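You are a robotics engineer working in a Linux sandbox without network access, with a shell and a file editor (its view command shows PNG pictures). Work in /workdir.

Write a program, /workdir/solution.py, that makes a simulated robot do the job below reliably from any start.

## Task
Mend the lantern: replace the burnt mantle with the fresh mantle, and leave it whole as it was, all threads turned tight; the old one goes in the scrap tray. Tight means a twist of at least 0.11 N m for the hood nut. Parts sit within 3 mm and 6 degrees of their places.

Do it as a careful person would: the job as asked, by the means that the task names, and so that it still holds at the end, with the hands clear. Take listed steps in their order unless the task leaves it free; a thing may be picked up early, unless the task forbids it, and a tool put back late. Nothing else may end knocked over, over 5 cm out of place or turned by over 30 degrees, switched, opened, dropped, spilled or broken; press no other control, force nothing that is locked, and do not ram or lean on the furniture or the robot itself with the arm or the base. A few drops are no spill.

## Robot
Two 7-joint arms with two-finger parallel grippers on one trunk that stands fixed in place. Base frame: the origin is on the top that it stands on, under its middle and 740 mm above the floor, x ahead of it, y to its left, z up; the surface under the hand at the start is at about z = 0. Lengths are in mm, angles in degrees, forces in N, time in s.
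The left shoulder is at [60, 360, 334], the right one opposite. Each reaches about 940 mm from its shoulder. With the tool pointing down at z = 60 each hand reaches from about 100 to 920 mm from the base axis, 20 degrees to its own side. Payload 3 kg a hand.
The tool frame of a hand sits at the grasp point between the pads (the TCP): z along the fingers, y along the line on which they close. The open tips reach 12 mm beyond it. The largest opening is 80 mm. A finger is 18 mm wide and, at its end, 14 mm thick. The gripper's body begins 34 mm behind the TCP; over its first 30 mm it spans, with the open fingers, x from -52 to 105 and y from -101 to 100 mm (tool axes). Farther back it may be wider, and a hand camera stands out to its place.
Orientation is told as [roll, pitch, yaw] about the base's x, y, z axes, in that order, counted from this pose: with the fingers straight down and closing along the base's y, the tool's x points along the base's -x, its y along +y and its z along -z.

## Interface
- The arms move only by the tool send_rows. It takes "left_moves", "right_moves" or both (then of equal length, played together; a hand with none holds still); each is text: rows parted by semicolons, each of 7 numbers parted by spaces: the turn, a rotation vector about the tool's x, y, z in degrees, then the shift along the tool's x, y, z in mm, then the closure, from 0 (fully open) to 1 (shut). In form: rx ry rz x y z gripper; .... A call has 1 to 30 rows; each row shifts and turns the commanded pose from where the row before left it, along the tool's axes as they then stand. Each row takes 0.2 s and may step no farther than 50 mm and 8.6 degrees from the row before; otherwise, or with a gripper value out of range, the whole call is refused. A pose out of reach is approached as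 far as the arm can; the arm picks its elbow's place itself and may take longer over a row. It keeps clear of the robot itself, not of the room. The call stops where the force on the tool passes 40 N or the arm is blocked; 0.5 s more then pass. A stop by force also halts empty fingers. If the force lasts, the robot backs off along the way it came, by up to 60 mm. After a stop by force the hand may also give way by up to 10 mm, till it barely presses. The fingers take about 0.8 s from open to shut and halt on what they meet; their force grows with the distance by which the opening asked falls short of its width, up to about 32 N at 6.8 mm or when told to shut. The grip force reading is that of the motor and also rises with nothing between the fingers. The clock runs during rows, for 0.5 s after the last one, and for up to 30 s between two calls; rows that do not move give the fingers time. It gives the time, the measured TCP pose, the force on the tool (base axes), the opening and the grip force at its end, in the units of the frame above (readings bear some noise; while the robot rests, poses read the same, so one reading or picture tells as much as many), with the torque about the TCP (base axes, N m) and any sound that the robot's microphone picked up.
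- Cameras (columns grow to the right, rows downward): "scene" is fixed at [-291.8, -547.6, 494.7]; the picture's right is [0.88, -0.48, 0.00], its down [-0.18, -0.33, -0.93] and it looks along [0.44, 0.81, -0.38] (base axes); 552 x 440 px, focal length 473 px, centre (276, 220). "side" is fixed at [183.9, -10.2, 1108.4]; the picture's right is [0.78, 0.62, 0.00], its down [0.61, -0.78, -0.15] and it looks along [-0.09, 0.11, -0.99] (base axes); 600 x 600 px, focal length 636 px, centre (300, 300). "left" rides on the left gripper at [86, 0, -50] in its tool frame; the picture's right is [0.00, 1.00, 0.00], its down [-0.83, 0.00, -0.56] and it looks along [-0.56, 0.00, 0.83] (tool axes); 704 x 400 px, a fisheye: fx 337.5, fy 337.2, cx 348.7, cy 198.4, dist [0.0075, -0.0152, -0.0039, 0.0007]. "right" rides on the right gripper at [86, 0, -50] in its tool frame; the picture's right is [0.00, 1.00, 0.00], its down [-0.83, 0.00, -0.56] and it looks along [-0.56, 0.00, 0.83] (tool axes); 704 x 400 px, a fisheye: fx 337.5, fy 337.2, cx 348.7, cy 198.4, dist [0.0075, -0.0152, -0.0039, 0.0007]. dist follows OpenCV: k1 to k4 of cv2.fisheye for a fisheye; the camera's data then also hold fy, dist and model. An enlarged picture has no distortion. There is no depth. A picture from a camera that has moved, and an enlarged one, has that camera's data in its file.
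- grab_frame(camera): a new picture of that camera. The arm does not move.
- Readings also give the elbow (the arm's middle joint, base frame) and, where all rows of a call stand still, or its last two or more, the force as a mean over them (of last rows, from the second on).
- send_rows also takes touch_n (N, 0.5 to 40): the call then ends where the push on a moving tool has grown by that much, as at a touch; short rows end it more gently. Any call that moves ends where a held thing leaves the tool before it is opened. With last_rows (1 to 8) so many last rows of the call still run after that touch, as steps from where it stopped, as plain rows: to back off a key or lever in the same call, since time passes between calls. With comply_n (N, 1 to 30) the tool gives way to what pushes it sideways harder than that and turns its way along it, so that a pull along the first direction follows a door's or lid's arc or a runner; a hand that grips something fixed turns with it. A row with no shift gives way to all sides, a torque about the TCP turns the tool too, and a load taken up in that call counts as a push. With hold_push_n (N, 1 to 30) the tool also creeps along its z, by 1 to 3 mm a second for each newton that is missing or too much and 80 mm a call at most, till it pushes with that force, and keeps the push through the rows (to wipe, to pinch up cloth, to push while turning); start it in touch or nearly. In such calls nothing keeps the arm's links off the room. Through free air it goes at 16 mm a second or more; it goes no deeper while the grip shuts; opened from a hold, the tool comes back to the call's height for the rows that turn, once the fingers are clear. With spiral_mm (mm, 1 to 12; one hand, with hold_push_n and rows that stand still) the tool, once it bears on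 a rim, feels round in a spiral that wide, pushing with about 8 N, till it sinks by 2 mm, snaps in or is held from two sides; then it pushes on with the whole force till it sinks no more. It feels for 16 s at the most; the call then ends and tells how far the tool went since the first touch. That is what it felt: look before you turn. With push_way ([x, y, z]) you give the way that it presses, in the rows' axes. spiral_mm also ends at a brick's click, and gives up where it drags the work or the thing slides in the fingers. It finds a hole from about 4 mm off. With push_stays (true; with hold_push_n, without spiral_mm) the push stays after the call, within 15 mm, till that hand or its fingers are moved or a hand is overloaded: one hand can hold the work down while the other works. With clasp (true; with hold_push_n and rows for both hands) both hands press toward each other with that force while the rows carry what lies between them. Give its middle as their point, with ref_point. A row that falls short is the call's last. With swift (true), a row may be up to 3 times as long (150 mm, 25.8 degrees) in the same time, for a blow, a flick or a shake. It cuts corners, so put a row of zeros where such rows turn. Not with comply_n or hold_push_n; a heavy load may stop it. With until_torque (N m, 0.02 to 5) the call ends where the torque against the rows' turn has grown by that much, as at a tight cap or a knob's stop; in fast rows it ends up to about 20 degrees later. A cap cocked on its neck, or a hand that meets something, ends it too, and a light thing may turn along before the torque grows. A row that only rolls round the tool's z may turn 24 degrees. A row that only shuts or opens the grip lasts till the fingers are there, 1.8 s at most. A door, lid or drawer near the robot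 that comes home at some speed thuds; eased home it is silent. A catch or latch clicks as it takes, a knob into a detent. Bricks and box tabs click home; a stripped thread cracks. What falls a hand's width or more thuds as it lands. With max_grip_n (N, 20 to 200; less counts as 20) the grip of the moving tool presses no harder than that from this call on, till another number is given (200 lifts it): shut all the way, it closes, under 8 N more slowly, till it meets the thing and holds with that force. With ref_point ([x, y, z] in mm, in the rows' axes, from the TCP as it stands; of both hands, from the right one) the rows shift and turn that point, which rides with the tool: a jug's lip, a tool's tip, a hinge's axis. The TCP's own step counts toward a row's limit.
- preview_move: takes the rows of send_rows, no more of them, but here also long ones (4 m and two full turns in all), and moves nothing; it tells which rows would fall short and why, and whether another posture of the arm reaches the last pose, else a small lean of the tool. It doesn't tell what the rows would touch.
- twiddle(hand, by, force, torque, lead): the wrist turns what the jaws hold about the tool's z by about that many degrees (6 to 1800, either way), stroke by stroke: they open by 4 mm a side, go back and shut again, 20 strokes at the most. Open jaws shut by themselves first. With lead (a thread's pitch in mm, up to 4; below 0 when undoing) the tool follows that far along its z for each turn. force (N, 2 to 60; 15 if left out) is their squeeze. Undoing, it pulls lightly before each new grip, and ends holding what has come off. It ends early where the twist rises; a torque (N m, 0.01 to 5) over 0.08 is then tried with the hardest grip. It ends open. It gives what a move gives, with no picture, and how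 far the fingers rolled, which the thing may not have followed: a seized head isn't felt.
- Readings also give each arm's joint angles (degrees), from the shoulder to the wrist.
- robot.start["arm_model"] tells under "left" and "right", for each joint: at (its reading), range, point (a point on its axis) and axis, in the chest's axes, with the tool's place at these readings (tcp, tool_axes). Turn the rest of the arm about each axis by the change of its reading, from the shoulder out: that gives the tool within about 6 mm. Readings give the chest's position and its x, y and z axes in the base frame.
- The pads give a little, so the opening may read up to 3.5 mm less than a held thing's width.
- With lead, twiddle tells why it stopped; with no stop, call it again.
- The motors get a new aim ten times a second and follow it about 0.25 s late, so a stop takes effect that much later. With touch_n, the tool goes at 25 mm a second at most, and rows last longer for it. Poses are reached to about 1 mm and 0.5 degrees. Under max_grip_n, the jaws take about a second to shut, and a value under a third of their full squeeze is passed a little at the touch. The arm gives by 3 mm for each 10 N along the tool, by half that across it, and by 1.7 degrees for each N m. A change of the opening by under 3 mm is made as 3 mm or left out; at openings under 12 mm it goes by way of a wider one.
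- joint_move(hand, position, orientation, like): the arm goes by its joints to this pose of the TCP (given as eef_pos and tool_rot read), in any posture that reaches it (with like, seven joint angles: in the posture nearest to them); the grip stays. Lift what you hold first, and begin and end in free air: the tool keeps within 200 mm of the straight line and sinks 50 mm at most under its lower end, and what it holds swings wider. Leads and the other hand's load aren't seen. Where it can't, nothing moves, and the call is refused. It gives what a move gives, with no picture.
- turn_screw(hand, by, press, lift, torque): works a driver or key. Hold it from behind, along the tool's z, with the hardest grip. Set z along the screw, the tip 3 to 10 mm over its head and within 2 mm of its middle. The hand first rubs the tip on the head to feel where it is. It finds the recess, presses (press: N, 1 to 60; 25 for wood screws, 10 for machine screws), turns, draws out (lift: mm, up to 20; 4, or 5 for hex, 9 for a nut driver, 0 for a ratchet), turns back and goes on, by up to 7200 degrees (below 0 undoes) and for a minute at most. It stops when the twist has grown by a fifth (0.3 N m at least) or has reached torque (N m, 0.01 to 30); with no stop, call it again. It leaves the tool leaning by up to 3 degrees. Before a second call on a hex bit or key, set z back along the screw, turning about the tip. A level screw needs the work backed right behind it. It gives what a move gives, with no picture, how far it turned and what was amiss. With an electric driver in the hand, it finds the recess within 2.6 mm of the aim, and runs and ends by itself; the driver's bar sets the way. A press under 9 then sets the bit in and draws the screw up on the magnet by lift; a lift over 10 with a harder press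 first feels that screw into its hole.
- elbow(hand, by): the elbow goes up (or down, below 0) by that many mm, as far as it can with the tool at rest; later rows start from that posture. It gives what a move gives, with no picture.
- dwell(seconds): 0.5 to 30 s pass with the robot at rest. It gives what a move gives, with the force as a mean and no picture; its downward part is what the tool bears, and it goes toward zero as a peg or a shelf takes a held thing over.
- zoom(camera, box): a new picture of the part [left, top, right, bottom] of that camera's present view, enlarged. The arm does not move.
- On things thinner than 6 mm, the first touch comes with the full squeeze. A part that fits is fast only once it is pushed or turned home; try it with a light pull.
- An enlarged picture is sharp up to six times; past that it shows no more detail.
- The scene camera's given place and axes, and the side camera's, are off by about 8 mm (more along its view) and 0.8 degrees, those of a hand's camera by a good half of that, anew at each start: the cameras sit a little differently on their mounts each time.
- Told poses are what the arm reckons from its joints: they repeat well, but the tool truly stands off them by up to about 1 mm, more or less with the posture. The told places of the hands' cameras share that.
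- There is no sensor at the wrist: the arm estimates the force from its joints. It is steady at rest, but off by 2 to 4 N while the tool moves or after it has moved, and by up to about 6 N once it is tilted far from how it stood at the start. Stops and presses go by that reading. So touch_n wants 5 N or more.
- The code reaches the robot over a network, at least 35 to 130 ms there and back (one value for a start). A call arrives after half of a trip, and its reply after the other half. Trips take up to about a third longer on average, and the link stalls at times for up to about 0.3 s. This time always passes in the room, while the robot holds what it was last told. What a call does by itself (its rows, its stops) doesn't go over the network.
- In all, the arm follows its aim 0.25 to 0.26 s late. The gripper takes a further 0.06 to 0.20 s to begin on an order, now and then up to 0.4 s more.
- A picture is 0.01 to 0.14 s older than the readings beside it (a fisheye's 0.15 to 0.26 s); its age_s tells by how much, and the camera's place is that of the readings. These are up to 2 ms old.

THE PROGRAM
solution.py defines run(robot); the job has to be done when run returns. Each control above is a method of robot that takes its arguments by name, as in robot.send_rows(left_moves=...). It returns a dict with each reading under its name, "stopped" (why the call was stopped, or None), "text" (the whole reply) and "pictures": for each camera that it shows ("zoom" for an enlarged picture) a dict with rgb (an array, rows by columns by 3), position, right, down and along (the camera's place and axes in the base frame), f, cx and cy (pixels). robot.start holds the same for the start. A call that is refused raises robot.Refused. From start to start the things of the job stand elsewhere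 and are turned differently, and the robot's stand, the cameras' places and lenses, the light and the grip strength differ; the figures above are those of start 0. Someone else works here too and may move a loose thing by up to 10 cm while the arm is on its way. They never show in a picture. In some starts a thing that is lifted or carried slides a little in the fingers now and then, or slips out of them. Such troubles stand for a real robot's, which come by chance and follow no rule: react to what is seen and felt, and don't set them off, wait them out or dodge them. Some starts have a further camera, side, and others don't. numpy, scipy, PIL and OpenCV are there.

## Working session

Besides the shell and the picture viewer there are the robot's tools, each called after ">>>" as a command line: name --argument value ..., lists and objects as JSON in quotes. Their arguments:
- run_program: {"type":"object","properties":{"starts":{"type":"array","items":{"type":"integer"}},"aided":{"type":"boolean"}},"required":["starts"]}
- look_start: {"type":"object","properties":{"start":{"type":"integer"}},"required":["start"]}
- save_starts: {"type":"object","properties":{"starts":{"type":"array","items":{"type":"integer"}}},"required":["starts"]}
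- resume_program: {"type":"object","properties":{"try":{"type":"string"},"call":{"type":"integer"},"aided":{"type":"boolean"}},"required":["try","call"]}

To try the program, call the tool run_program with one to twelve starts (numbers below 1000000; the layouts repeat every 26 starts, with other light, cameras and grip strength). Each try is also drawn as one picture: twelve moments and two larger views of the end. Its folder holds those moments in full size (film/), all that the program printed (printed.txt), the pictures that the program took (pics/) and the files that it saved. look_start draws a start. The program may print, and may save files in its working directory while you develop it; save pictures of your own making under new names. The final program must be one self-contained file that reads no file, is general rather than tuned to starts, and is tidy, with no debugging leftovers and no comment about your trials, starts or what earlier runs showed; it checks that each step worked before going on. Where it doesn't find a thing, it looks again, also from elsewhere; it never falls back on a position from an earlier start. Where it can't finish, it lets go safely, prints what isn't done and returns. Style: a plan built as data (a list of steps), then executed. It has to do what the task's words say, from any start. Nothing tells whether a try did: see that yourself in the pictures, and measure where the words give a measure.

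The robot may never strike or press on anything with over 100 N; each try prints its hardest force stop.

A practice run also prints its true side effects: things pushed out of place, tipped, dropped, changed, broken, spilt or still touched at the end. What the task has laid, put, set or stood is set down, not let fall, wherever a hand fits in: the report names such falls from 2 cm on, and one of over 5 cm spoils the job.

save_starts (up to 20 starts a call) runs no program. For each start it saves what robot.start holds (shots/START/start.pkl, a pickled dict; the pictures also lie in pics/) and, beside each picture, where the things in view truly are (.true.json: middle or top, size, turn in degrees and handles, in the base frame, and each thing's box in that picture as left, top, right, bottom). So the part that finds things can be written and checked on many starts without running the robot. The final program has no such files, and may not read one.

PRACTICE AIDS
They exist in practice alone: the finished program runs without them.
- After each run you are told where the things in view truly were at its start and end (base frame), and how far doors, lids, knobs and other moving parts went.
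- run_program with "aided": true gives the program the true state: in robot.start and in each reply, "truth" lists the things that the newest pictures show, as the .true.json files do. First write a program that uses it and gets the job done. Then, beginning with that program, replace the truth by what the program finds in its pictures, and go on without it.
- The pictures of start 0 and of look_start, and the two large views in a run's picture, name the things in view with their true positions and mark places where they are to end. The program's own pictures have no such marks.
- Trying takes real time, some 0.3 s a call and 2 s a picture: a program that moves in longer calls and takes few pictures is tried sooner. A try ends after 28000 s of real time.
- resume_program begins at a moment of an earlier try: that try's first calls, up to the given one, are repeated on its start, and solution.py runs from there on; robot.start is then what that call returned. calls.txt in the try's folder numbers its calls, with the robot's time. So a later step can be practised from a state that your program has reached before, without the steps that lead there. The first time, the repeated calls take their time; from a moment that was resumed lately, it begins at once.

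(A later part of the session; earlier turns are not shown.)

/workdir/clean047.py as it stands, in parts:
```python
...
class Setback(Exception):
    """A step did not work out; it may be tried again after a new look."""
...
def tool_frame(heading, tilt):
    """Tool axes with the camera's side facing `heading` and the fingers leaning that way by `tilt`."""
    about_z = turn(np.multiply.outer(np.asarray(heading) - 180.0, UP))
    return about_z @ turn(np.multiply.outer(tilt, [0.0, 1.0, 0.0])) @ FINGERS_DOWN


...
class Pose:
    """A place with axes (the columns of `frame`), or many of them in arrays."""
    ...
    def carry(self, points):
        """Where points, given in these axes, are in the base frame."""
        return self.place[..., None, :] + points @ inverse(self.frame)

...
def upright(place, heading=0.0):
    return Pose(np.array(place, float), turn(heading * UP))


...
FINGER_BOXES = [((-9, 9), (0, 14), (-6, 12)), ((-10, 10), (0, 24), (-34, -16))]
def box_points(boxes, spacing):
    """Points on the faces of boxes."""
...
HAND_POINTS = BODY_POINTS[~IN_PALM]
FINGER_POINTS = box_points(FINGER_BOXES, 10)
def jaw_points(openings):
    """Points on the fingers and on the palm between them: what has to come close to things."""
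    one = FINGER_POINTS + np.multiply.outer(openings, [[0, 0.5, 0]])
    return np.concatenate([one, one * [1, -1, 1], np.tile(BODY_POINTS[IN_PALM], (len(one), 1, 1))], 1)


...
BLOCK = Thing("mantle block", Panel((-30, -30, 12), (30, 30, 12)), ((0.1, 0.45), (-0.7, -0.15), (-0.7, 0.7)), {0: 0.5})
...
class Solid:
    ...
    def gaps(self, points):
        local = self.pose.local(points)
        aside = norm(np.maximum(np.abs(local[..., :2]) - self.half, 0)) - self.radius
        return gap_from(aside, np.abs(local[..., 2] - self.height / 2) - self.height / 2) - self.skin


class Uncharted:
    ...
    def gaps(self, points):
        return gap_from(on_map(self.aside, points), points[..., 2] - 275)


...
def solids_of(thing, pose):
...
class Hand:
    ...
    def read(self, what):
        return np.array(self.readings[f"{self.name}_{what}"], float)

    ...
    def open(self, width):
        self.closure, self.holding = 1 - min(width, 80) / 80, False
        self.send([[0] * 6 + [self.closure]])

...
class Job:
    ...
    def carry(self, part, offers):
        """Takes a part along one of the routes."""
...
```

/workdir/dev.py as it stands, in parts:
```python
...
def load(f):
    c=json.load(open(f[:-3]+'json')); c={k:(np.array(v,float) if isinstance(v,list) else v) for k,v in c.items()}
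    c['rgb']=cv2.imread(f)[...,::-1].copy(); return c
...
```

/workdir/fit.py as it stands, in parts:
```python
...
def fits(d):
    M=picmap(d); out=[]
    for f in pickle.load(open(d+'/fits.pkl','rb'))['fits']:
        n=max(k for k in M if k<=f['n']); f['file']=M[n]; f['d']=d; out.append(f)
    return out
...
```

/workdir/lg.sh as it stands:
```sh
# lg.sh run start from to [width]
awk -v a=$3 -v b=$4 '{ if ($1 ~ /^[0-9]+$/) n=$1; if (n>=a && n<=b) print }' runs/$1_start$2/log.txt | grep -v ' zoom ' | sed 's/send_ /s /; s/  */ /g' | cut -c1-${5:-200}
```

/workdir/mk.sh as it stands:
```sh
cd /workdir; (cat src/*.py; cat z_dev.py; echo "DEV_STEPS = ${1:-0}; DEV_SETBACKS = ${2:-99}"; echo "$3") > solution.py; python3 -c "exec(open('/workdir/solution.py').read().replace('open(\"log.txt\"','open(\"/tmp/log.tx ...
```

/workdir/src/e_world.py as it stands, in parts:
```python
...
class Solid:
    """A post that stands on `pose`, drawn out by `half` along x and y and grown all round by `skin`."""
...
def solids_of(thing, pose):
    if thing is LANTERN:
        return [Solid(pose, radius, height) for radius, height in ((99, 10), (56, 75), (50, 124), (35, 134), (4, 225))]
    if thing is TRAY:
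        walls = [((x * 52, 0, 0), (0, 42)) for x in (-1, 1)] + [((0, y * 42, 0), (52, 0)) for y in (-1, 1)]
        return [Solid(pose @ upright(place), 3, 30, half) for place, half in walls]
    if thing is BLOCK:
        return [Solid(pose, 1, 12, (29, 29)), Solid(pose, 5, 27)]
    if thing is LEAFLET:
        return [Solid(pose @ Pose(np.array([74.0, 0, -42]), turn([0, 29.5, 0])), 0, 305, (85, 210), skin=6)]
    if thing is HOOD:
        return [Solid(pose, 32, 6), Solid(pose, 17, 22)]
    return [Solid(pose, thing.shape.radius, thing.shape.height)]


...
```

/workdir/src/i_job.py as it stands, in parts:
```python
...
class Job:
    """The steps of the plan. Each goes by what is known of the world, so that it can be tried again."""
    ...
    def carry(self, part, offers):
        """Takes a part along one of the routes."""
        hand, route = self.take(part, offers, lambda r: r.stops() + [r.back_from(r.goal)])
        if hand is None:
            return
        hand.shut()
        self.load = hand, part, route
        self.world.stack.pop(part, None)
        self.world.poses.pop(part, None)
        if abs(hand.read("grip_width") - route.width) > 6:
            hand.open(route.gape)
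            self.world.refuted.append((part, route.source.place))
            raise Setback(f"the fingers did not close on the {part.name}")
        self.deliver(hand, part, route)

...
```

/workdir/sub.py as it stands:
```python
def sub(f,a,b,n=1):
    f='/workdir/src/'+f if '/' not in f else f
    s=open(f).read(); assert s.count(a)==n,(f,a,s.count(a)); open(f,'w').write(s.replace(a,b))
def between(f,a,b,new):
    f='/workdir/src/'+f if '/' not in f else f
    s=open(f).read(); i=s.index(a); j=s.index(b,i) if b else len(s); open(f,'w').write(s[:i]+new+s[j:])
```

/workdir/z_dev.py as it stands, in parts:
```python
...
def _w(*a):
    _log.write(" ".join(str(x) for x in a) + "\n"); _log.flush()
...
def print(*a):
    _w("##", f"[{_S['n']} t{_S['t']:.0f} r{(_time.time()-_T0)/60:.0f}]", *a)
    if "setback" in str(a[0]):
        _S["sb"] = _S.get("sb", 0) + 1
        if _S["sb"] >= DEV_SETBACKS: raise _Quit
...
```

```bash
cd /workdir && diff -r src_bak047 src; cp clean047.py solution.py; ls runs | tail -3; cat t33.py
```

```text
diff -r src_bak047/f_route.py src/f_route.py
121,122c121,124
<         failures = (np.abs(postures[:, None] - np.reshape(self.arm.shunned, (-1, 7))).max(2) < 15).sum(1)
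<         costs = routes.cost[index] + norm(postures[:, [2, 4]] / 270) ** 2 + failures
---
>         failed = np.reshape(self.arm.shunned, (-1, 7))
>         failures = (np.abs(postures[:, None] - failed).max(2) < 15).sum(1)
>         same_way_in = (norm(self.arm.balls(postures)[:, None, -3:] - self.arm.balls(failed)[:, -3:]).max(2) < 60).sum(1)
>         costs = routes.cost[index] + norm(postures[:, [2, 4]] / 270) ** 2 + failures + 0.5 * same_way_in
diff -r src_bak047/h_find.py src/h_find.py
67a68,76
>     def glance_round(self, hand, place):
>         """Betters the poses of the block and the tray, if they are close to a place and in sight."""
>         poses = self.world.poses
>         for thing in (BLOCK, TRAY):
>             if thing in poses and norm(poses[thing].place - place) < thing.shape.radius + 60:
>                 pose, score = self.sight(hand, thing, poses[thing], reach=6)
>                 if score > FOUND:
>                     poses[thing] = pose
> 
diff -r src_bak047/i_job.py src/i_job.py
129c129
<         """Looks at a part from close by and grasps it. Gives nothing if it was too far off for the route."""
---
>         """Looks at a part from close by and puts the fingers round it. Gives nothing if the route does not suit what is seen."""
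134,135c134
<         if norm(seen.place - believed.place) > 5 or angle_between(seen, believed) > 6:
<             return None, None
---
>         self.finder.glance_round(hand, seen.place)
136a136,138
>         room = self.crew.planner(hand, part).hand_rooms(in_a_row([route.source @ route.hold]), np.array([route.gape])).min()
>         if norm(seen.place - believed.place) > 5 or angle_between(seen, believed) > 6 or room < 0:
>             return None, None
484c486
< RETRIES = 5
---
> RETRIES = 7
047_start2645
048_start2643
049_start2645
from t20 import *
def sim(s,seed=0):
    job=tw(s); w=job.world; w.random=np.random.default_rng(seed); log=[]; t=time.time()
    job.finder.need=lambda p:None
    def carry(part,offers):
        if not offers: raise NoWay('x')
        h,r=offers[0]; log.append('%s:%s%.1f'%(part.name[:5],h.name[0],r.cost)+('/o80' if r.opening>79 else '')+('' if on_lantern(r.goal) else '>%d,%d'%tuple(r.goal.place[:2])))
        w.stack.pop(part,None); w.poses.pop(part,None)
        if on_lantern(r.goal): w.stack[part]=part.seat
        else: w.poses[part]=r.goal
    def shift(pl):
        of=job.lantern_moves(pl)
        if not of: raise NoWay('x')
        log.append('SHIFT%d,%d'%tuple((pl-w.poses[LANTERN].place)[:2])); w.poses[LANTERN]=upright(pl)
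    job.carry,job.shift_lantern=carry,shift
    try:
        for what,step,*a in PLAN[5:-1]:
            if step in(Job.unscrew,Job.tighten): log.append('tw'+best(job.twists())); continue
            step(job,*a)
            if step is Job.clear_way:
                log.append('[%.0fs]'%(time.time()-t))
                if SHORT: break
    except Setback as e: log.append('FAIL '+str(e))
    print(s,' '.join(log),'%.0fs'%(time.time()-t),flush=True)
SHORT=int(sys.argv[1])
for s in sys.argv[2:]: sim(int(s)%26,int(s)//26)
```

```bash
cd /workdir && cat > e.py <<'EOF'
from sub import *
sub('i_job.py','''        if hand is None:
            return
        grasp = hand.tool
''','''        if hand is None:
            raise Setback("the lantern is not quite where it was expected")
        grasp = hand.tool
''')
EOF
python3 e.py; cat >> z_dev.py <<'EOF'
_take = Job.take
def _taking(self, part, offers, moves):
    out = _take(self, part, offers, moves)
    if out[0] is None: _w("## replan of", part.name)
    return out
Job.take = _taking
EOF
OMP_NUM_THREADS=1 timeout 400 python3 t33.py 0 17 12 2>&1 | tail -3; ./mk.sh 14 6
```

```text
17 [3s] twl0.8 r0.5 hood :r2.8>350,0 hood:r2.9>410,-90 guard:r2.8>350,150 globe:l3.3>290,-90 burnt:l3.2>221,-198 fresh:r3.7 globe:l2.0 guard:r2.1 hood:r1.9 hood :r2.2 twl0.8 r0.5 51s
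12 [3s] twl0.7 r0.7 hood :r3.2>320,-60 hood:r2.8>320,60 guard:l2.5>260,-150 globe:l3.1>410,-90 burnt:r3.5>350,-240 burnt:l5.2>27,-174 fresh:r4.9 globe:l2.4 guard:l1.8 hood:r2.2 hood :l2.4 twl0.7 r0.7 81s
ok
```

>>> run_program --starts '[2643,2617,2612,2638,2642,2619]' --aided true

```text
start 2643: the program ran to its end; ended at 629 s after 403 calls; force stops 0; side effects: none; picture: runs/050_start2643/film.png
truly, at the start (base frame, mm): fresh mantle middle [209.0, 302.0, 19.0], turned -16.0 degrees; lantern globe middle [190.0, 50.0, 157.0], turned -90.0 degrees; globe guard middle [190.0, 50.0, 158.0], turned -90.0 degrees; lantern hood middle [190.0, 50.0, 198.0], turned -90.0 degrees; hood nut middle [190.0, 50.0, 216.0], turned -90.0 degrees; burnt mantle middle [190.0, 50.0, 159.0], turned -90.0 degrees; scrap tray inside top [211.0, -204.0, 4.0], turned -65.0 degrees; leaflet middle [540.0, 210.0, 133.0], turned -81.0 degrees
truly, at the end (base frame, mm): fresh mantle middle [191.0, 49.0, 159.0], turned -40.0 degrees; lantern globe middle [409.0, -210.0, 28.0], turned -60.0 degrees; globe guard middle [350.0, 152.0, 29.0], turned -60.0 degrees; lantern hood middle [411.0, -89.0, 11.0], turned -90.0 degrees; hood nut middle [351.0, 1.0, 7.0], turned 33.0 degrees; burnt mantle middle [224.0, -199.0, 23.0], turned -119.0 degrees; scrap tray inside top [211.0, -204.0, 4.0], turned -65.0 degrees; lantern base middle [210.0, 49.0, 113.0], turned -90.0 degrees; mantle block middle [178.0, 251.0, 13.0], turned -90.0 degrees; scrap tray middle [211.0, -204.0, 15.0], turned -65.0 degrees; leaflet middle [540.0, 210.0, 133.0], turned -81.0 degrees
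setbacks 1 ## [403 t629 r16] the lantern is mended

start 2617: the program ran to its end; ended at 630 s after 424 calls; force stops 0; side effects: none; picture: runs/050_start2617/film.png
truly, at the start (base frame, mm): fresh mantle middle [209.0, 302.0, 19.0], turned -16.0 degrees; lantern globe middle [190.0, 50.0, 157.0], turned -90.0 degrees; globe guard middle [190.0, 50.0, 158.0], turned -90.0 degrees; lantern hood middle [190.0, 50.0, 198.0], turned -90.0 degrees; hood nut middle [190.0, 50.0, 216.0], turned -90.0 degrees; burnt mantle middle [190.0, 50.0, 159.0], turned -90.0 degrees; scrap tray inside top [211.0, -204.0, 4.0], turned -65.0 degrees; leaflet middle [540.0, 210.0, 133.0], turned -81.0 degrees
truly, at the end (base frame, mm): fresh mantle middle [192.0, 60.0, 159.0], turned -51.0 degrees; globe guard middle [384.0, 89.0, 29.0], turned -56.0 degrees; lantern hood middle [412.0, -91.0, 11.0], turned -116.0 degrees; hood nut middle [353.0, -2.0, 7.0], turned 41.0 degrees; burnt mantle middle [226.0, -198.0, 23.0], turned -111.0 degrees; scrap tray inside top [211.0, -204.0, 4.0], turned -65.0 degrees; lantern base middle [212.0, 62.0, 113.0], turned -85.0 degrees; mantle block middle [180.0, 249.0, 13.0], turned -90.0 degrees; scrap tray middle [211.0, -204.0, 15.0], turned -65.0 degrees; leaflet middle [540.0, 210.0, 133.0], turned -81.0 degrees
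setbacks 1 ## [424 t629 r15] the lantern is mended

start 2612: the program ran to its end; ended at 737 s after 465 calls; force stops 0; side effects: none; picture: runs/050_start2612/film.png
truly, at the start (base frame, mm): fresh mantle middle [153.0, 254.0, 19.0], turned -5.0 degrees; lantern globe middle [140.0, 0.0, 157.0], turned -90.0 degrees; globe guard middle [140.0, 0.0, 158.0], turned -90.0 degrees; lantern hood middle [140.0, 0.0, 198.0], turned -90.0 degrees; hood nut middle [140.0, 0.0, 216.0], turned -90.0 degrees; burnt mantle middle [140.0, 0.0, 159.0], turned -90.0 degrees; scrap tray inside top [20.0, -195.0, 4.0], turned -110.0 degrees; leaflet middle [552.0, 199.0, 133.0], turned -91.0 degrees
truly, at the end (base frame, mm): fresh mantle middle [143.0, -2.0, 159.0], turned 32.0 degrees; lantern globe middle [290.0, 1.0, 28.0], turned -58.0 degrees; globe guard middle [289.0, -120.0, 29.0], turned -90.0 degrees; lantern hood middle [319.0, 122.0, 11.0], turned -88.0 degrees; hood nut middle [350.0, 0.0, 7.0], turned 65.0 degrees; burnt mantle middle [21.0, -191.0, 23.0], turned 14.0 degrees; scrap tray inside top [20.0, -195.0, 4.0], turned -110.0 degrees; lantern base middle [162.0, -1.0, 113.0], turned -88.0 degrees; mantle block middle [126.0, 201.0, 13.0], turned -90.0 degrees; scrap tray middle [20.0, -195.0, 15.0], turned -110.0 degrees; leaflet middle [552.0, 199.0, 133.0], turned -91.0 degrees
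setbacks 2 ## [465 t736 r17] the lantern is mended

start 2638: the program ran to its end; ended at 745 s after 447 calls; force stops 0; side effects: none; picture: runs/050_start2638/film.png
truly, at the start (base frame, mm): fresh mantle middle [153.0, 254.0, 19.0], turned -5.0 degrees; lantern globe middle [140.0, 0.0, 157.0], turned -90.0 degrees; globe guard middle [140.0, 0.0, 158.0], turned -90.0 degrees; lantern hood middle [140.0, 0.0, 198.0], turned -90.0 degrees; hood nut middle [140.0, 0.0, 216.0], turned -90.0 degrees; scrap tray inside top [20.0, -195.0, 4.0], turned -110.0 degrees; leaflet middle [552.0, 199.0, 133.0], turned -91.0 degrees
truly, at the end (base frame, mm): fresh mantle middle [136.0, 0.0, 159.0], turned 22.0 degrees; lantern globe middle [291.0, -59.0, 28.0], turned -89.0 degrees; globe guard middle [261.0, -149.0, 29.0], turned -59.0 degrees; lantern hood middle [350.0, 31.0, 11.0], turned -120.0 degrees; hood nut middle [352.0, -90.0, 7.0], turned -15.0 degrees; burnt mantle middle [49.0, -173.0, 23.0], turned -30.0 degrees; scrap tray inside top [20.0, -195.0, 4.0], turned -110.0 degrees; lantern base middle [155.0, 1.0, 113.0], turned -89.0 degrees; scrap tray middle [20.0, -195.0, 15.0], turned -110.0 degrees; mantle block middle [130.0, 200.0, 13.0], turned -90.0 degrees
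setbacks 0 ## [447 t744 r17] the lantern is mended

start 2642: the program ran to its end; ended at 664 s after 411 calls; force stops 0; side effects: none; picture: runs/050_start2642/film.png
truly, at the start (base frame, mm): fresh mantle middle [188.0, 304.0, 19.0], turned -175.0 degrees; lantern globe middle [190.0, 150.0, 157.0], turned -90.0 degrees; globe guard middle [190.0, 150.0, 158.0], turned -90.0 degrees; lantern hood middle [190.0, 150.0, 198.0], turned -90.0 degrees; hood nut middle [190.0, 150.0, 216.0], turned -90.0 degrees; burnt mantle middle [190.0, 150.0, 159.0], turned -90.0 degrees; scrap tray inside top [171.0, -72.0, 4.0], turned -119.0 degrees; leaflet middle [445.0, 446.0, 133.0], turned -98.0 degrees
truly, at the end (base frame, mm): fresh mantle middle [190.0, 150.0, 159.0], turned 153.0 degrees; lantern globe middle [290.0, 31.0, 28.0], turned -90.0 degrees; globe guard middle [440.0, 120.0, 29.0], turned -146.0 degrees; lantern hood middle [379.0, -31.0, 11.0], turned -91.0 degrees; hood nut middle [351.0, 88.0, 7.0], turned 46.0 degrees; burnt mantle middle [185.0, -79.0, 23.0], turned -122.0 degrees; scrap tray inside top [171.0, -72.0, 4.0], turned -119.0 degrees; lantern base middle [209.0, 151.0, 113.0], turned -90.0 degrees; mantle block middle [180.0, 350.0, 13.0], turned -90.0 degrees; scrap tray middle [171.0, -72.0, 15.0], turned -119.0 degrees; leaflet middle [445.0, 446.0, 133.0], turned -98.0 degrees
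setbacks 0 ## [411 t664 r14] the lantern is mended

start 2619: the program ran to its end; ended at 685 s after 433 calls; force stops 0; side effects: none; picture: runs/050_start2619/film.png
truly, at the start (base frame, mm): fresh mantle middle [164.0, 35.0, 12.0], turned -34.0 degrees; lantern globe middle [254.0, 170.0, 157.0], turned 45.0 degrees; globe guard middle [254.0, 170.0, 158.0], turned 45.0 degrees; lantern hood middle [254.0, 170.0, 198.0], turned 45.0 degrees; hood nut middle [254.0, 170.0, 216.0], turned 45.0 degrees; burnt mantle middle [254.0, 170.0, 159.0], turned 45.0 degrees; scrap tray inside top [409.0, 302.0, 4.0], turned 34.0 degrees
truly, at the end (base frame, mm): fresh mantle middle [254.0, 175.0, 159.0], turned -26.0 degrees; lantern globe middle [410.0, 0.0, 28.0], turned 19.0 degrees; globe guard middle [201.0, -150.0, 29.0], turned 71.0 degrees; lantern hood middle [531.0, 150.0, 11.0], turned 46.0 degrees; hood nut middle [441.0, 90.0, 7.0], turned 175.0 degrees; burnt mantle middle [418.0, 289.0, 23.0], turned 7.0 degrees; scrap tray inside top [409.0, 302.0, 4.0], turned 34.0 degrees; lantern base middle [239.0, 187.0, 113.0], turned 47.0 degrees; mantle block middle [145.0, -36.0, 13.0], turned 48.0 degrees; scrap tray middle [409.0, 302.0, 15.0], turned 34.0 degrees
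setbacks 1 ## [433 t684 r16] the lantern is mended
```

```bash
cd /workdir && for s in 2643 2617 2612 2638 2642 2619; do echo "=== $s"; grep -nE "setback|replan|fit .* mantle block.*score 0\.[3-9]" runs/050_start$s/log.txt | cut -c1-175; done
```

```text
=== 2643
20:   fit 14 mantle block foot (172.8,246.0,0.7) ax (0.00,0.00,1.00) yaw91 moved (-1.1,-1.1,0.7) score 0.58 
105:   fit 66 mantle block foot (183.1,247.2,-1.4) ax (0.00,0.00,1.00) yaw89 moved (0.3,1.2,-1.4) score 0.56 
466:   fit 372 mantle block foot (179.5,249.5,-0.5) ax (0.00,0.00,1.00) yaw90 moved (0.4,0.3,-0.5) score 0.52 ERR (-0.5,-0.5,-7.5) tilt0
469:## [374 t574 r15]   setback: the fingers met something on their way to the fresh mantle
486:   fit 388 mantle block foot (178.4,251.0,-1.3) ax (0.00,0.00,1.00) yaw91 moved (1.0,-0.4,-1.3) score 0.58 ERR (0.4,0.0,-8.3) tilt0
=== 2617
23:   fit 15 mantle block foot (176.5,257.0,-0.1) ax (0.00,0.00,1.00) yaw0 moved (-0.7,0.3,-0.1) score 0.53 
150:   fit 90 mantle block foot (178.9,246.7,-1.9) ax (0.00,0.00,1.00) yaw-0 moved (0.4,-0.2,-1.9) score 0.55 
505:   fit 393 mantle block foot (179.2,251.0,-0.1) ax (0.00,0.00,1.00) yaw0 moved (0.3,0.2,-0.1) score 0.56 ERR (-0.8,1.0,-7.1) tilt0
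508:## [395 t575 r14]   setback: the fingers met something on their way to the fresh mantle
525:   fit 409 mantle block foot (179.0,249.9,-2.3) ax (0.00,0.00,1.00) yaw-0 moved (-0.2,-1.1,-2.3) score 0.59 ERR (-1.0,0.9,-9.3) tilt0
=== 2612
39:   fit 32 mantle block foot (130.2,200.7,0.6) ax (0.00,0.00,1.00) yaw0 moved (-0.2,0.1,0.6) score 0.62 
160:   fit 112 mantle block foot (131.8,197.4,0.2) ax (0.00,0.00,1.00) yaw0 moved (-0.4,-1.3,0.2) score 0.53 
536:   fit 432 mantle block foot (131.0,199.8,-0.8) ax (0.00,0.00,1.00) yaw0 moved (-0.8,0.4,-0.8) score 0.51 ERR (1.0,-0.2,-7.8) tilt0
539:## [434 t683 r16]   setback: the fingers met something on their way to the fresh mantle
549:   fit 441 mantle block foot (130.7,198.3,-0.1) ax (0.00,0.00,1.00) yaw-0 moved (-0.3,0.5,-0.1) score 0.50 ERR (1.7,0.3,-7.1) tilt0
552:## [443 t698 r16]   setback: the fingers met something on their way to the fresh mantle
562:   fit 450 mantle block foot (128.5,201.0,-1.1) ax (0.00,0.00,1.00) yaw0 moved (-0.2,0.8,-1.1) score 0.55 ERR (2.5,0.0,-8.1) tilt0
=== 2638
30:   fit 25 mantle block foot (124.7,199.3,-0.7) ax (0.00,0.00,1.00) yaw90 moved (0.5,-0.5,-0.7) score 0.62 
129:   fit 87 mantle block foot (127.0,200.2,0.6) ax (0.00,0.00,1.00) yaw90 moved (0.3,-1.1,0.6) score 0.52 
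170:   fit 116 mantle block foot (127.8,199.7,-1.7) ax (0.00,0.00,1.00) yaw90 moved (-1.3,-0.5,-1.7) score 0.55 ERR (-2.2,-0.3,-8.7) tilt0
=== 2642
20:   fit 14 mantle block foot (181.9,351.7,0.1) ax (0.00,0.00,1.00) yaw90 moved (0.5,-1.2,0.1) score 0.52 
116:   fit 77 mantle block foot (178.7,352.9,-0.3) ax (0.00,0.00,1.00) yaw90 moved (0.8,-0.8,-0.3) score 0.56 
149:   fit 102 mantle block foot (181.2,351.0,-1.2) ax (0.00,0.00,1.00) yaw90 moved (0.5,0.1,-1.2) score 0.59 ERR (1.2,1.0,-8.2) tilt0
=== 2619
22:   fit 14 mantle block foot (151.0,-40.3,0.0) ax (0.00,0.00,1.00) yaw48 moved (0.7,-0.4,0.0) score 0.53 
121:   fit 77 mantle block foot (143.6,-34.1,-0.3) ax (0.00,0.00,1.00) yaw48 moved (0.5,0.2,-0.3) score 0.74 ERR (-1.4,1.9,-7.3) tilt0
159:   fit 106 mantle block foot (143.7,-36.4,-2.0) ax (0.00,0.00,1.00) yaw48 moved (0.1,-0.3,-2.0) score 0.86 ERR (-1.3,-0.4,-9.0) tilt0
424:## [340 t516 r14]   setback: the right arm stopped: stopped in row 1 (right hand): the held thing left the tool; the commanded pose is now the measured one
```

```bash
cd /workdir && ./lg.sh 050 2643 368 375 200; ./lg.sh 050 2643 385 392 200;  ./lg.sh 050 2617 390 396 200; ./lg.sh 050 2617 406 412 200; ./lg.sh 050 2612 429 454 200
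```

```text
368 right joint t568 r1 (244.5,264.8,65.9) h134 t48 F (2.1,-0.1,1.1) M (0.03,0.39,0.49) w39.8 q (42,43,28,109,62,31,52) 
369 right s t569 r1 (244.5,264.6,65.7) h134 t48 F (2.4,-0.1,1.0) M (0.04,0.39,0.50) w30.8 q (42,43,28,109,62,30,52) 
370 right preview_move every row is in reach
 route right of 12 cost 3.98 src (209,302,-1) goal (191,47,140) open 31 h134 t48 lift 70.0
 fit 371 fresh mantle foot (208.3,301.5,-1.8) ax (0.00,0.00,1.00) yaw-6 moved (-0.9,-0.2,-0.4) score 0.66 ERR (-0.7,-0.5,-1.8) tilt0
 fit 372 mantle block foot (179.5,249.5,-0.5) ax (0.00,0.00,1.00) yaw90 moved (0.4,0.3,-0.5) score 0.52 ERR (-0.5,-0.5,-7.5) tilt0
373 right s t571 r1 (244.7,264.7,65.7) h134 t48 F (2.0,-0.1,2.1) M (-0.04,0.24,0.43) w30.8 q (42,43,28,109,61,31,53) 
374 right s t574 r14 {'touch_n': 8} (214.2,297.2,27.3) h134 t48 F (2.5,-0.2,3.7) M (-0.14,0.25,0.62) w30.8 q (46,51,29,102,62,26,52) stopped in row 14 (right hand): the force on the tool changed by as
## [374 t574 r15] setback: the fingers met something on their way to the fresh mantle
375 right s t579 r19 {'touch_n': 7} (236.5,271.7,55.9) h134 t48 F (1.9,1.3,-2.7) M (0.01,0.45,0.33) w30.8 q (42,45,29,108,62,29,52) 
385 left s t602 r1 (255.1,322.3,65.5) h204 t48 F (-1.1,-0.1,2.2) M (-0.24,-0.12,0.13) w40.0 q (-101,-36,110,157,50,78,-21) 
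386 left preview_move every row is in reach
 route left of 12 cost 4.78 src (208,302,-2) goal (191,47,140) open 40 h204 t48 lift 30.0
 fit 387 fresh mantle foot (208.0,301.2,-2.7) ax (0.00,0.00,1.00) yaw-6 moved (-0.3,-0.3,-0.9) score 0.69 ERR (-1.0,-0.8,-2.7) tilt0
 fit 388 mantle block foot (178.4,251.0,-1.3) ax (0.00,0.00,1.00) yaw91 moved (1.0,-0.4,-1.3) score 0.58 ERR (0.4,0.0,-8.3) tilt0
389 left s t604 r1 (254.9,322.5,64.4) h204 t48 F (-1.3,-0.2,2.4) M (-0.16,-0.15,0.13) w40.0 q (-101,-37,111,157,50,78,-21) 
390 left s t607 r14 {'touch_n': 8} (210.6,302.0,20.2) h204 t48 F (-1.3,-0.1,1.7) M (-0.01,-0.20,0.31) w40.0 q (-104,-39,124,161,63,72,-25) 
391 left s t608 r1 {'max_grip_n': 20} (210.7,302.0,20.3) h204 t48 F (-1.3,-0.2,1.5) M (-0.02,-0.19,0.30) w24.0 q (-104,-39,124,161,62,72,-25) 
392 left s t609 r3 (210.7,303.0,51.2) h204 t48 F (-2.0,-0.6,2.5) M (0.01,-0.24,0.08) w24.0 q (-96,-34,113,164,56,73,-21) 
390 right s t569 r1 (241.1,263.1,66.0) h133 t48 F (-0.1,-1.0,-1.2) M (0.13,0.02,0.04) w30.8 q (52,40,17,109,71,36,49) 
391 right preview_move every row is in reach
 route right of 12 cost 3.74 src (206,301,-1) goal (190,60,140) open 31 h133 t48 lift 70.0
 fit 392 fresh mantle foot (207.7,303.1,-2.8) ax (0.00,0.00,1.00) yaw3 moved (-0.0,0.4,-1.5) score 0.69 ERR (-1.3,1.1,-2.8) tilt0
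 fit 393 mantle block foot (179.2,251.0,-0.1) ax (0.00,0.00,1.00) yaw0 moved (0.3,0.2,-0.1) score 0.56 ERR (-0.8,1.0,-7.1) tilt0
394 right s t571 r1 (242.9,265.7,64.3) h133 t48 F (0.0,-0.5,-0.5) M (0.06,-0.07,0.00) w30.8 q (52,41,17,108,71,36,49) 
395 right s t575 r14 {'touch_n': 8} (213.0,300.3,26.0) h133 t48 F (0.6,-1.1,4.0) M (0.08,0.23,-0.06) w30.7 q (55,49,18,101,72,32,49) stopped in row 14 (right hand): the force on the tool changed by as
## [395 t575 r14] setback: the fingers met something on their way to the fresh mantle
396 right s t579 r19 {'touch_n': 7} (234.7,273.8,53.9) h133 t48 F (-1.1,0.6,-1.9) M (0.17,0.06,-0.12) w30.8 q (52,43,18,107,72,34,48) 
406 left s t603 r1 (254.3,323.7,64.3) h203 t48 F (0.2,-1.8,2.3) M (0.13,-0.11,-0.12) w40.0 q (-96,-46,108,156,56,84,-26) 
407 left preview_move every row is in reach
 route left of 12 cost 5.41 src (208,303,-3) goal (190,60,140) open 40 h203 t48 lift 30.0
 fit 408 fresh mantle foot (208.4,303.3,-2.3) ax (0.00,0.00,1.00) yaw3 moved (0.7,0.2,0.5) score 0.63 ERR (-0.6,1.3,-2.3) tilt0
 fit 409 mantle block foot (179.0,249.9,-2.3) ax (0.00,0.00,1.00) yaw-0 moved (-0.2,-1.1,-2.3) score 0.59 ERR (-1.0,0.9,-9.3) tilt0
410 left s t605 r1 (256.0,323.4,65.4) h203 t48 F (0.3,-1.6,1.7) M (0.07,-0.07,-0.13) w40.0 q (-96,-46,108,156,55,85,-26) 
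411 left s t608 r14 {'touch_n': 8} (210.8,304.1,21.1) h203 t48 F (0.1,-2.6,4.6) M (0.38,-0.27,-0.06) w40.0 q (-97,-47,120,160,66,80,-28) 
412 left s t609 r1 {'max_grip_n': 20} (210.8,304.2,21.1) h203 t49 F (0.0,-2.7,4.5) M (0.39,-0.23,-0.03) w23.7 q (-98,-47,120,160,66,80,-29) 
429 right s t678 r1 (186.5,213.5,66.1) h130 t48 F (1.3,2.3,-0.8) M (-0.21,0.35,0.47) w39.5 q (31,41,43,122,76,18,40) 
430 right preview_move every row is in reach
 route right of 12 cost 4.57 src (154,253,-1) goal (143,-3,140) open 40 h130 t48 lift 70.0
 fit 431 fresh mantle foot (153.4,254.3,-1.8) ax (0.00,0.00,1.00) yaw10 moved (-0.7,-0.4,-1.0) score 0.70 ERR (0.4,0.3,-1.8) tilt0
 fit 432 mantle block foot (131.0,199.8,-0.8) ax (0.00,0.00,1.00) yaw0 moved (-0.8,0.4,-0.8) score 0.51 ERR (1.0,-0.2,-7.8) tilt0
433 right s t680 r1 (186.5,214.9,65.9) h130 t48 F (1.9,2.9,-1.9) M (-0.23,0.48,0.47) w39.5 q (32,41,43,122,75,18,41) 
434 right s t683 r14 {'touch_n': 8} (158.2,248.1,27.0) h130 t48 F (3.1,3.2,-0.1) M (-0.30,0.51,0.60) w39.5 q (37,50,43,114,77,12,37) stopped in row 14 (right hand): the force on the tool changed by as
## [434 t683 r16] setback: the fingers met something on their way to the fresh mantle
435 right s t688 r18 {'touch_n': 7} (180.1,222.8,56.1) h130 t48 F (2.7,2.1,-2.0) M (-0.23,0.52,0.47) w39.5 q (33,44,43,120,76,16,39) 
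436 right joint t691 r1 (178.5,223.0,256.7) h130 t49 F (2.1,3.0,-3.6) M (-0.13,0.55,0.50) w39.5 q (27,11,47,128,67,35,67) 
437 right joint t693 r1 (186.2,214.8,64.8) h130 t48 F (2.1,2.9,-0.9) M (-0.28,0.39,0.48) w39.5 q (48,35,26,122,85,28,38) 
438 right s t693 r1 (185.8,214.8,65.1) h130 t48 F (2.3,2.8,-0.9) M (-0.25,0.40,0.48) w39.5 q (48,34,26,122,85,28,38) 
439 right preview_move every row is in reach
 route right of 12 cost 5.74 src (153,254,-2) goal (143,-3,140) open 40 h130 t48 lift 70.0
 fit 440 fresh mantle foot (153.4,254.4,-2.2) ax (0.00,0.00,1.00) yaw10 moved (-0.0,0.1,-0.4) score 0.67 ERR (0.4,0.4,-2.2) tilt0
 fit 441 mantle block foot (130.7,198.3,-0.1) ax (0.00,0.00,1.00) yaw-0 moved (-0.3,0.5,-0.1) score 0.50 ERR (1.7,0.3,-7.1) tilt0
442 right s t695 r1 (186.4,215.6,65.1) h129 t48 F (3.2,3.0,-1.9) M (-0.27,0.54,0.54) w39.5 q (48,34,26,122,86,27,37) 
443 right s t698 r13 {'touch_n': 8} (155.7,252.4,25.3) h130 t48 F (2.6,2.9,-3.3) M (-0.22,0.53,0.60) w39.5 q (52,44,26,113,88,23,35) stopped in row 13 (right hand): the force on the tool changed by as
## [443 t698 r16] setback: the fingers met something on their way to the fresh mantle
444 right s t703 r19 {'touch_n': 7} (178.5,226.6,55.9) h130 t48 F (2.8,1.9,-1.4) M (-0.08,0.53,0.60) w39.5 q (49,37,26,119,86,26,37) 
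445 right joint t706 r1 (316.3,182.9,256.0) h129 t59 F (4.6,3.7,-2.8) M (-0.14,0.58,0.66) w39.5 q (49,9,8,129,92,43,18) 
446 right joint t707 r1 (186.0,214.6,64.5) h130 t48 F (2.9,3.6,-0.5) M (-0.35,0.58,0.57) w39.5 q (62,32,10,122,92,35,37) 
447 right s t709 r1 (186.2,214.8,64.5) h130 t48 F (2.3,3.6,-1.2) M (-0.24,0.57,0.46) w31.0 q (62,32,10,121,91,35,37) 
448 right preview_move every row is in reach
 route right of 12 cost 6.39 src (153,254,-2) goal (143,-3,140) open 31 h130 t48 lift 70.0
 fit 449 fresh mantle foot (153.4,254.8,-2.8) ax (0.00,0.00,1.00) yaw10 moved (-0.0,0.4,-0.6) score 0.70 ERR (0.4,0.8,-2.8) tilt0
 fit 450 mantle block foot (128.5,201.0,-1.1) ax (0.00,0.00,1.00) yaw0 moved (-0.2,0.8,-1.1) score 0.55 ERR (2.5,0.0,-8.1) tilt0
451 right s t710 r1 (185.6,215.6,64.5) h130 t48 F (1.8,3.2,-0.9) M (-0.22,0.48,0.39) w31.0 q (62,32,10,121,91,35,37) 
452 right s t714 r13 {'touch_n': 8} (155.1,252.5,20.9) h130 t48 F (4.0,3.5,-1.4) M (-0.25,0.54,0.60) w31.0 q (65,41,12,113,95,31,36) 
453 right s t715 r1 {'max_grip_n': 20} (155.2,252.5,20.9) h130 t48 F (3.9,3.6,-1.2) M (-0.26,0.53,0.60) w24.2 q (65,41,12,113,95,31,36) 
454 right s t717 r6 (155.0,252.3,91.1) h130 t48 F (2.9,4.0,-1.6) M (-0.27,0.49,0.67) w24.2 q (65,32,13,118,89,31,44) 
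```

```bash
cd /workdir && sed -n 60,148p src/a_base.py; python3 - <<'EOF'
import json,glob
for f in glob.glob('shots/*/pics/*.true.json')[:400]:
    t=json.load(open(f)); t=t if isinstance(t,list) else t.get('things',[])
    b=[x for x in t if 'block' in x['name']]
    if b: print(b[0]); break
import pickle
F=pickle.load(open('runs/050_start2643/fits.pkl','rb'))
print([f['truth'].get('mantle block') for f in F['fits'] if f['n']==372][0])
EOF
```

```text
    angle = np.radians(heading)
    return np.stack([np.cos(angle), np.sin(angle), 0 * angle], -1)


def heading_of(vector):
    return np.degrees(np.arctan2(vector[..., 1], vector[..., 0]))


def tool_frame(heading, tilt):
    """Tool axes with the camera's side facing `heading` and the fingers leaning that way by `tilt`."""
    about_z = turn(np.multiply.outer(np.asarray(heading) - 180.0, UP))
    return about_z @ turn(np.multiply.outer(tilt, [0.0, 1.0, 0.0])) @ FINGERS_DOWN


def facing(frame):
    """The heading of tool axes."""
    return heading_of(frame[..., 1]) + 90


def grid(*axes):
    """All combinations of the values, one to a row."""
    return np.array(list(product(*axes)), float).reshape(-1, len(axes))


@dataclass
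class Pose:
    """A place with axes (the columns of `frame`), or many of them in arrays."""
    place: np.ndarray
    frame: np.ndarray

    def __matmul__(self, inner):
        return Pose(self.place + apply(self.frame, inner.place), self.frame @ inner.frame)

    def __getitem__(self, index):
        return Pose(self.place[index], self.frame[index])

    def undone(self):
        return Pose(-apply(inverse(self.frame), self.place), inverse(self.frame))

    def shifted(self, by):
        return Pose(self.place + by, self.frame)

    def local(self, points):
        return (points - self.place) @ self.frame

    def carry(self, points):
        """Where points, given in these axes, are in the base frame."""
        return self.place[..., None, :] + points @ inverse(self.frame)

    def towards(self, other, share):
        spin = turn(turn_vector(other.frame @ inverse(self.frame)) * share)
        return Pose(self.place + (other.place - self.place) * share, spin @ self.frame)

    @property
    def axis(self):
        return self.frame[..., 2]


def upright(place, heading=0.0):
    return Pose(np.array(place, float), turn(heading * UP))


def in_a_row(poses):
    return Pose(np.array([pose.place for pose in poses]), np.array([pose.frame for pose in poses]))


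def spread(places, attitudes):
    """Each of the attitudes at each of the places."""
    place, attitude = grid(range(len(places)), range(len(attitudes.place))).astype(int).T
    return attitudes[attitude].shifted(places[place])


def turned_round(attitude, step, whole=360):
    """An attitude at headings all round."""
    return in_a_row([upright((0, 0, 0), heading) @ attitude for heading in range(0, whole, step)])


def angle_between(one, other):
    return norm(turn_vector(other.frame @ inverse(one.frame)))


def steps_between(start, end, stride, swing):
    """Poses from `start` on to `end`, no farther apart than `stride` and `swing`."""
    needed = np.maximum(norm(end.place - start.place) / stride, angle_between(start, end) / swing)
    count = int(np.ceil(np.max(needed, initial=1)))
    return [start.towards(end, (step + 1) / count) for step in range(count)]


AS_IT_IS = upright((0, 0, 0))
{'name': 'mantle block', 'centre': [224.0, 347.0, 13.0], 'size': [60.0, 60.0, 26.0], 'yaw': -114.0, 'tilt': 0, 'foot_top_z': [0.0, 26.0], 'box': [342, 282, 388, 326]}
{'name': 'mantle block', 'centre': [180.0, 250.0, 13.0], 'size': [60.0, 60.0, 26.0], 'yaw': -90.0, 'tilt': 0, 'foot_top_z': [0.0, 26.0]}
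```

```bash
cd /workdir && cp clean047.py solution.py && cat > t80.py <<'EOF'
import glob
exec(''.join(open(f).read() for f in sorted(glob.glob('src/*.py'))))
cases=[('2643 stop',(214.2,297.2,27.3),134,30.8,(180,250)),('2643 goal',(210.4,299.4,21.9),134,30.8,(180,250)),('048 stop',(211.1,300,26.3),130.7,31,(180,250)),
 ('2617 stop',(213,300.3,26),133,30.8,(180,250)),('2612 stop',(158.2,248.1,27),130,39.5,(130,200)),('2612 stop2',(155.7,252.4,25.3),130,39.5,(130,200)),('2612 ok',(155.1,252.5,20.9),130,31,(130,200))]
fine=box_points(FINGER_BOXES,1)
for name,p,h,w,b in cases:
    tool=Pose(np.array(p,float),tool_frame(h,48)); sol=solids_of(BLOCK,upright((*b,0)))
    out=[]
    one=fine+[0,w/2,0]
    for lab,pts in(('jaws',jaw_points(np.array([w]))[0]),('fine',np.r_[one,one*[1,-1,1]]),('body',HAND_POINTS)):
        g=np.min([s.gaps(tool.carry(pts)) for s in sol],0); i=g.argmin()
        out.append('%s %.1f at %s z%.1f'%(lab,g[i],np.round(pts[i],0),tool.carry(pts)[i,2]))
    print(name,*out,sep=' | ')
print(FINGER_POINTS.shape, np.unique(FINGER_POINTS[:,1]), np.unique(FINGER_POINTS[:,2]))
EOF
python3 t80.py
```

```text
2643 stop | jaws 0.6 at [ -9. -29.  12.] z12.6 | fine 0.6 at [ -9. -28.  12.] z12.6 | body 23.9 at [-19. -61. -34.] z35.9
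2643 goal | jaws 1.1 at [ -9. -29.  12.] z7.2 | fine -1.0 at [ -9. -29.   7.] z10.5 | body 18.5 at [-19. -61. -34.] z30.5
048 stop | jaws 3.0 at [ -9. -30.  12.] z11.6 | fine 2.0 at [ -9. -30.   9.] z13.6 | body 17.7 at [-19. -61. -34.] z34.9
2617 stop | jaws 2.4 at [ -9. -29.  12.] z11.3 | fine 1.4 at [ -9. -29.  10.] z12.6 | body 20.3 at [-19. -61. -34.] z34.6
2612 stop | jaws 0.3 at [ -9. -34.  12.] z12.3 | fine 0.3 at [ -9. -32.  12.] z12.3 | body 15.4 at [-42. -30. -39.] z21.5
2612 stop2 | jaws 2.9 at [ -9. -34.  12.] z10.6 | fine 1.4 at [ -9. -34.   9.] z12.6 | body 12.4 at [-42. -30. -39.] z19.8
2612 ok | jaws 0.7 at [ -9. -30.   3.] z12.2 | fine 0.7 at [ -9. -30.   3.] z12.2 | body 9.7 at [-42. -30. -39.] z15.4
(60, 3) [ 0.  7.  8. 14. 16. 24.] [-34. -25. -16.  -6.   3.  12.]
```

```bash
cd /workdir && cat > e.py <<'EOF'
from sub import *
sub('e_world.py','''        return [Solid(pose, 1, 12, (29, 29)), Solid(pose, 5, 27)]
''','''        return [Solid(pose, 3, 14, (30, 30)), Solid(pose, 7, 28)]    # with a margin, as fingers pass close by its edges
''')
EOF
python3 e.py; head -12 t20.py; export OMP_NUM_THREADS=1; (timeout 560 python3 t33.py 1 $(seq 0 2 25) $(seq 26 2 51) > /tmp/a1.txt 2>&1 &) ; timeout 560 python3 t33.py 1 $(seq 1 2 25) $(seq 27 2 51) > /tmp/a2.txt 2>&1; sleep 15; sort -n /tmp/a1.txt /tmp/a2.txt | cut -c1-150
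```

```text
from why import *
import sys
VERB[0]=0
def tw(s):
    """world from truth"""
    T=layout(s); r=R(); r.start=pickle.load(open(f'shots/{s}/start.pkl','rb')); job=Job(r); w=job.world; F=frame(s)
    w.poses[LANTERN]=upright(F.place); t=T['scrap tray inside']; w.poses[TRAY]=upright(np.array(t.get('top') or t['centre'])*[1,1,0],t['yaw'])
    b=T.get('mantle block'); w.poses[BLOCK]=upright(np.array(b['centre'])*[1,1,0],b['yaw']) if b else F@upright((-10,200,0))
    m=T['fresh mantle']; c=np.array(m['centre'],float)
    w.poses[FRESH]=upright(c-19*UP) if m.get('tilt',0)<45 else upright(c*[1,1,0],m['yaw']+90)@FRESH.leaning(90)
    f=T.get('leaflet'); lf=upright(np.array(f['centre'])*[1,1,0],f['yaw']+90) if f else F@upright((300,300,0))
    w.poses[LEAFLET]=lf@upright((-101,0,0)); w.hedge=[Solid(F@upright((1362,0,0)),0,3000,(1000,3000))]
0 fresh:r11.6>260,270 fresh:r1.9>380,60 [42s] 42s
0 fresh:r12.0>260,270 fresh:r2.0>380,60 [43s] 43s
1 [4s] 4s
1 [4s] 4s
2 FAIL there is no room to work in 29s
3 [4s] 4s
3 [4s] 4s
4 SHIFT40,-69 fresh:r2.8>200,240 [60s] 60s
5 [3s] 3s
5 [4s] 4s
6 [4s] 4s
7 SHIFT117,-42 [45s] 45s
7 SHIFT117,-42 [45s] 45s
8 [4s] 4s
9 SHIFT117,42 [5s] 5s
9 SHIFT117,42 [6s] 6s
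10 [4s] 4s
11 fresh:r2.2>350,0 [18s] 18s
11 fresh:r2.2>380,30 [18s] 18s
12 fresh:r3.1>260,120 [20s] 20s
13 [4s] 4s
13 [4s] 4s
14 [4s] 4s
15 [4s] 4s
15 [4s] 4s
16 SHIFT117,-42 fresh:r4.1>110,180 [142s] 142s
17 [3s] 3s
17 [3s] 3s
18 fresh:r4.1>440,210 [18s] 18s
19 SHIFT95,-80 fresh:r3.2>230,-49 [79s] 79s
19 SHIFT95,-80 fresh:r3.2>230,-49 [82s] 82s
20 [4s] 4s
21 [3s] 3s
21 [3s] 3s
22 SHIFT117,42 [32s] 32s
23 fresh:l2.0>350,-60 [21s] 21s
23 fresh:l2.0>350,-60 [22s] 22s
24 [2s] 2s
25 [3s] 3s
25 [3s] 3s
```

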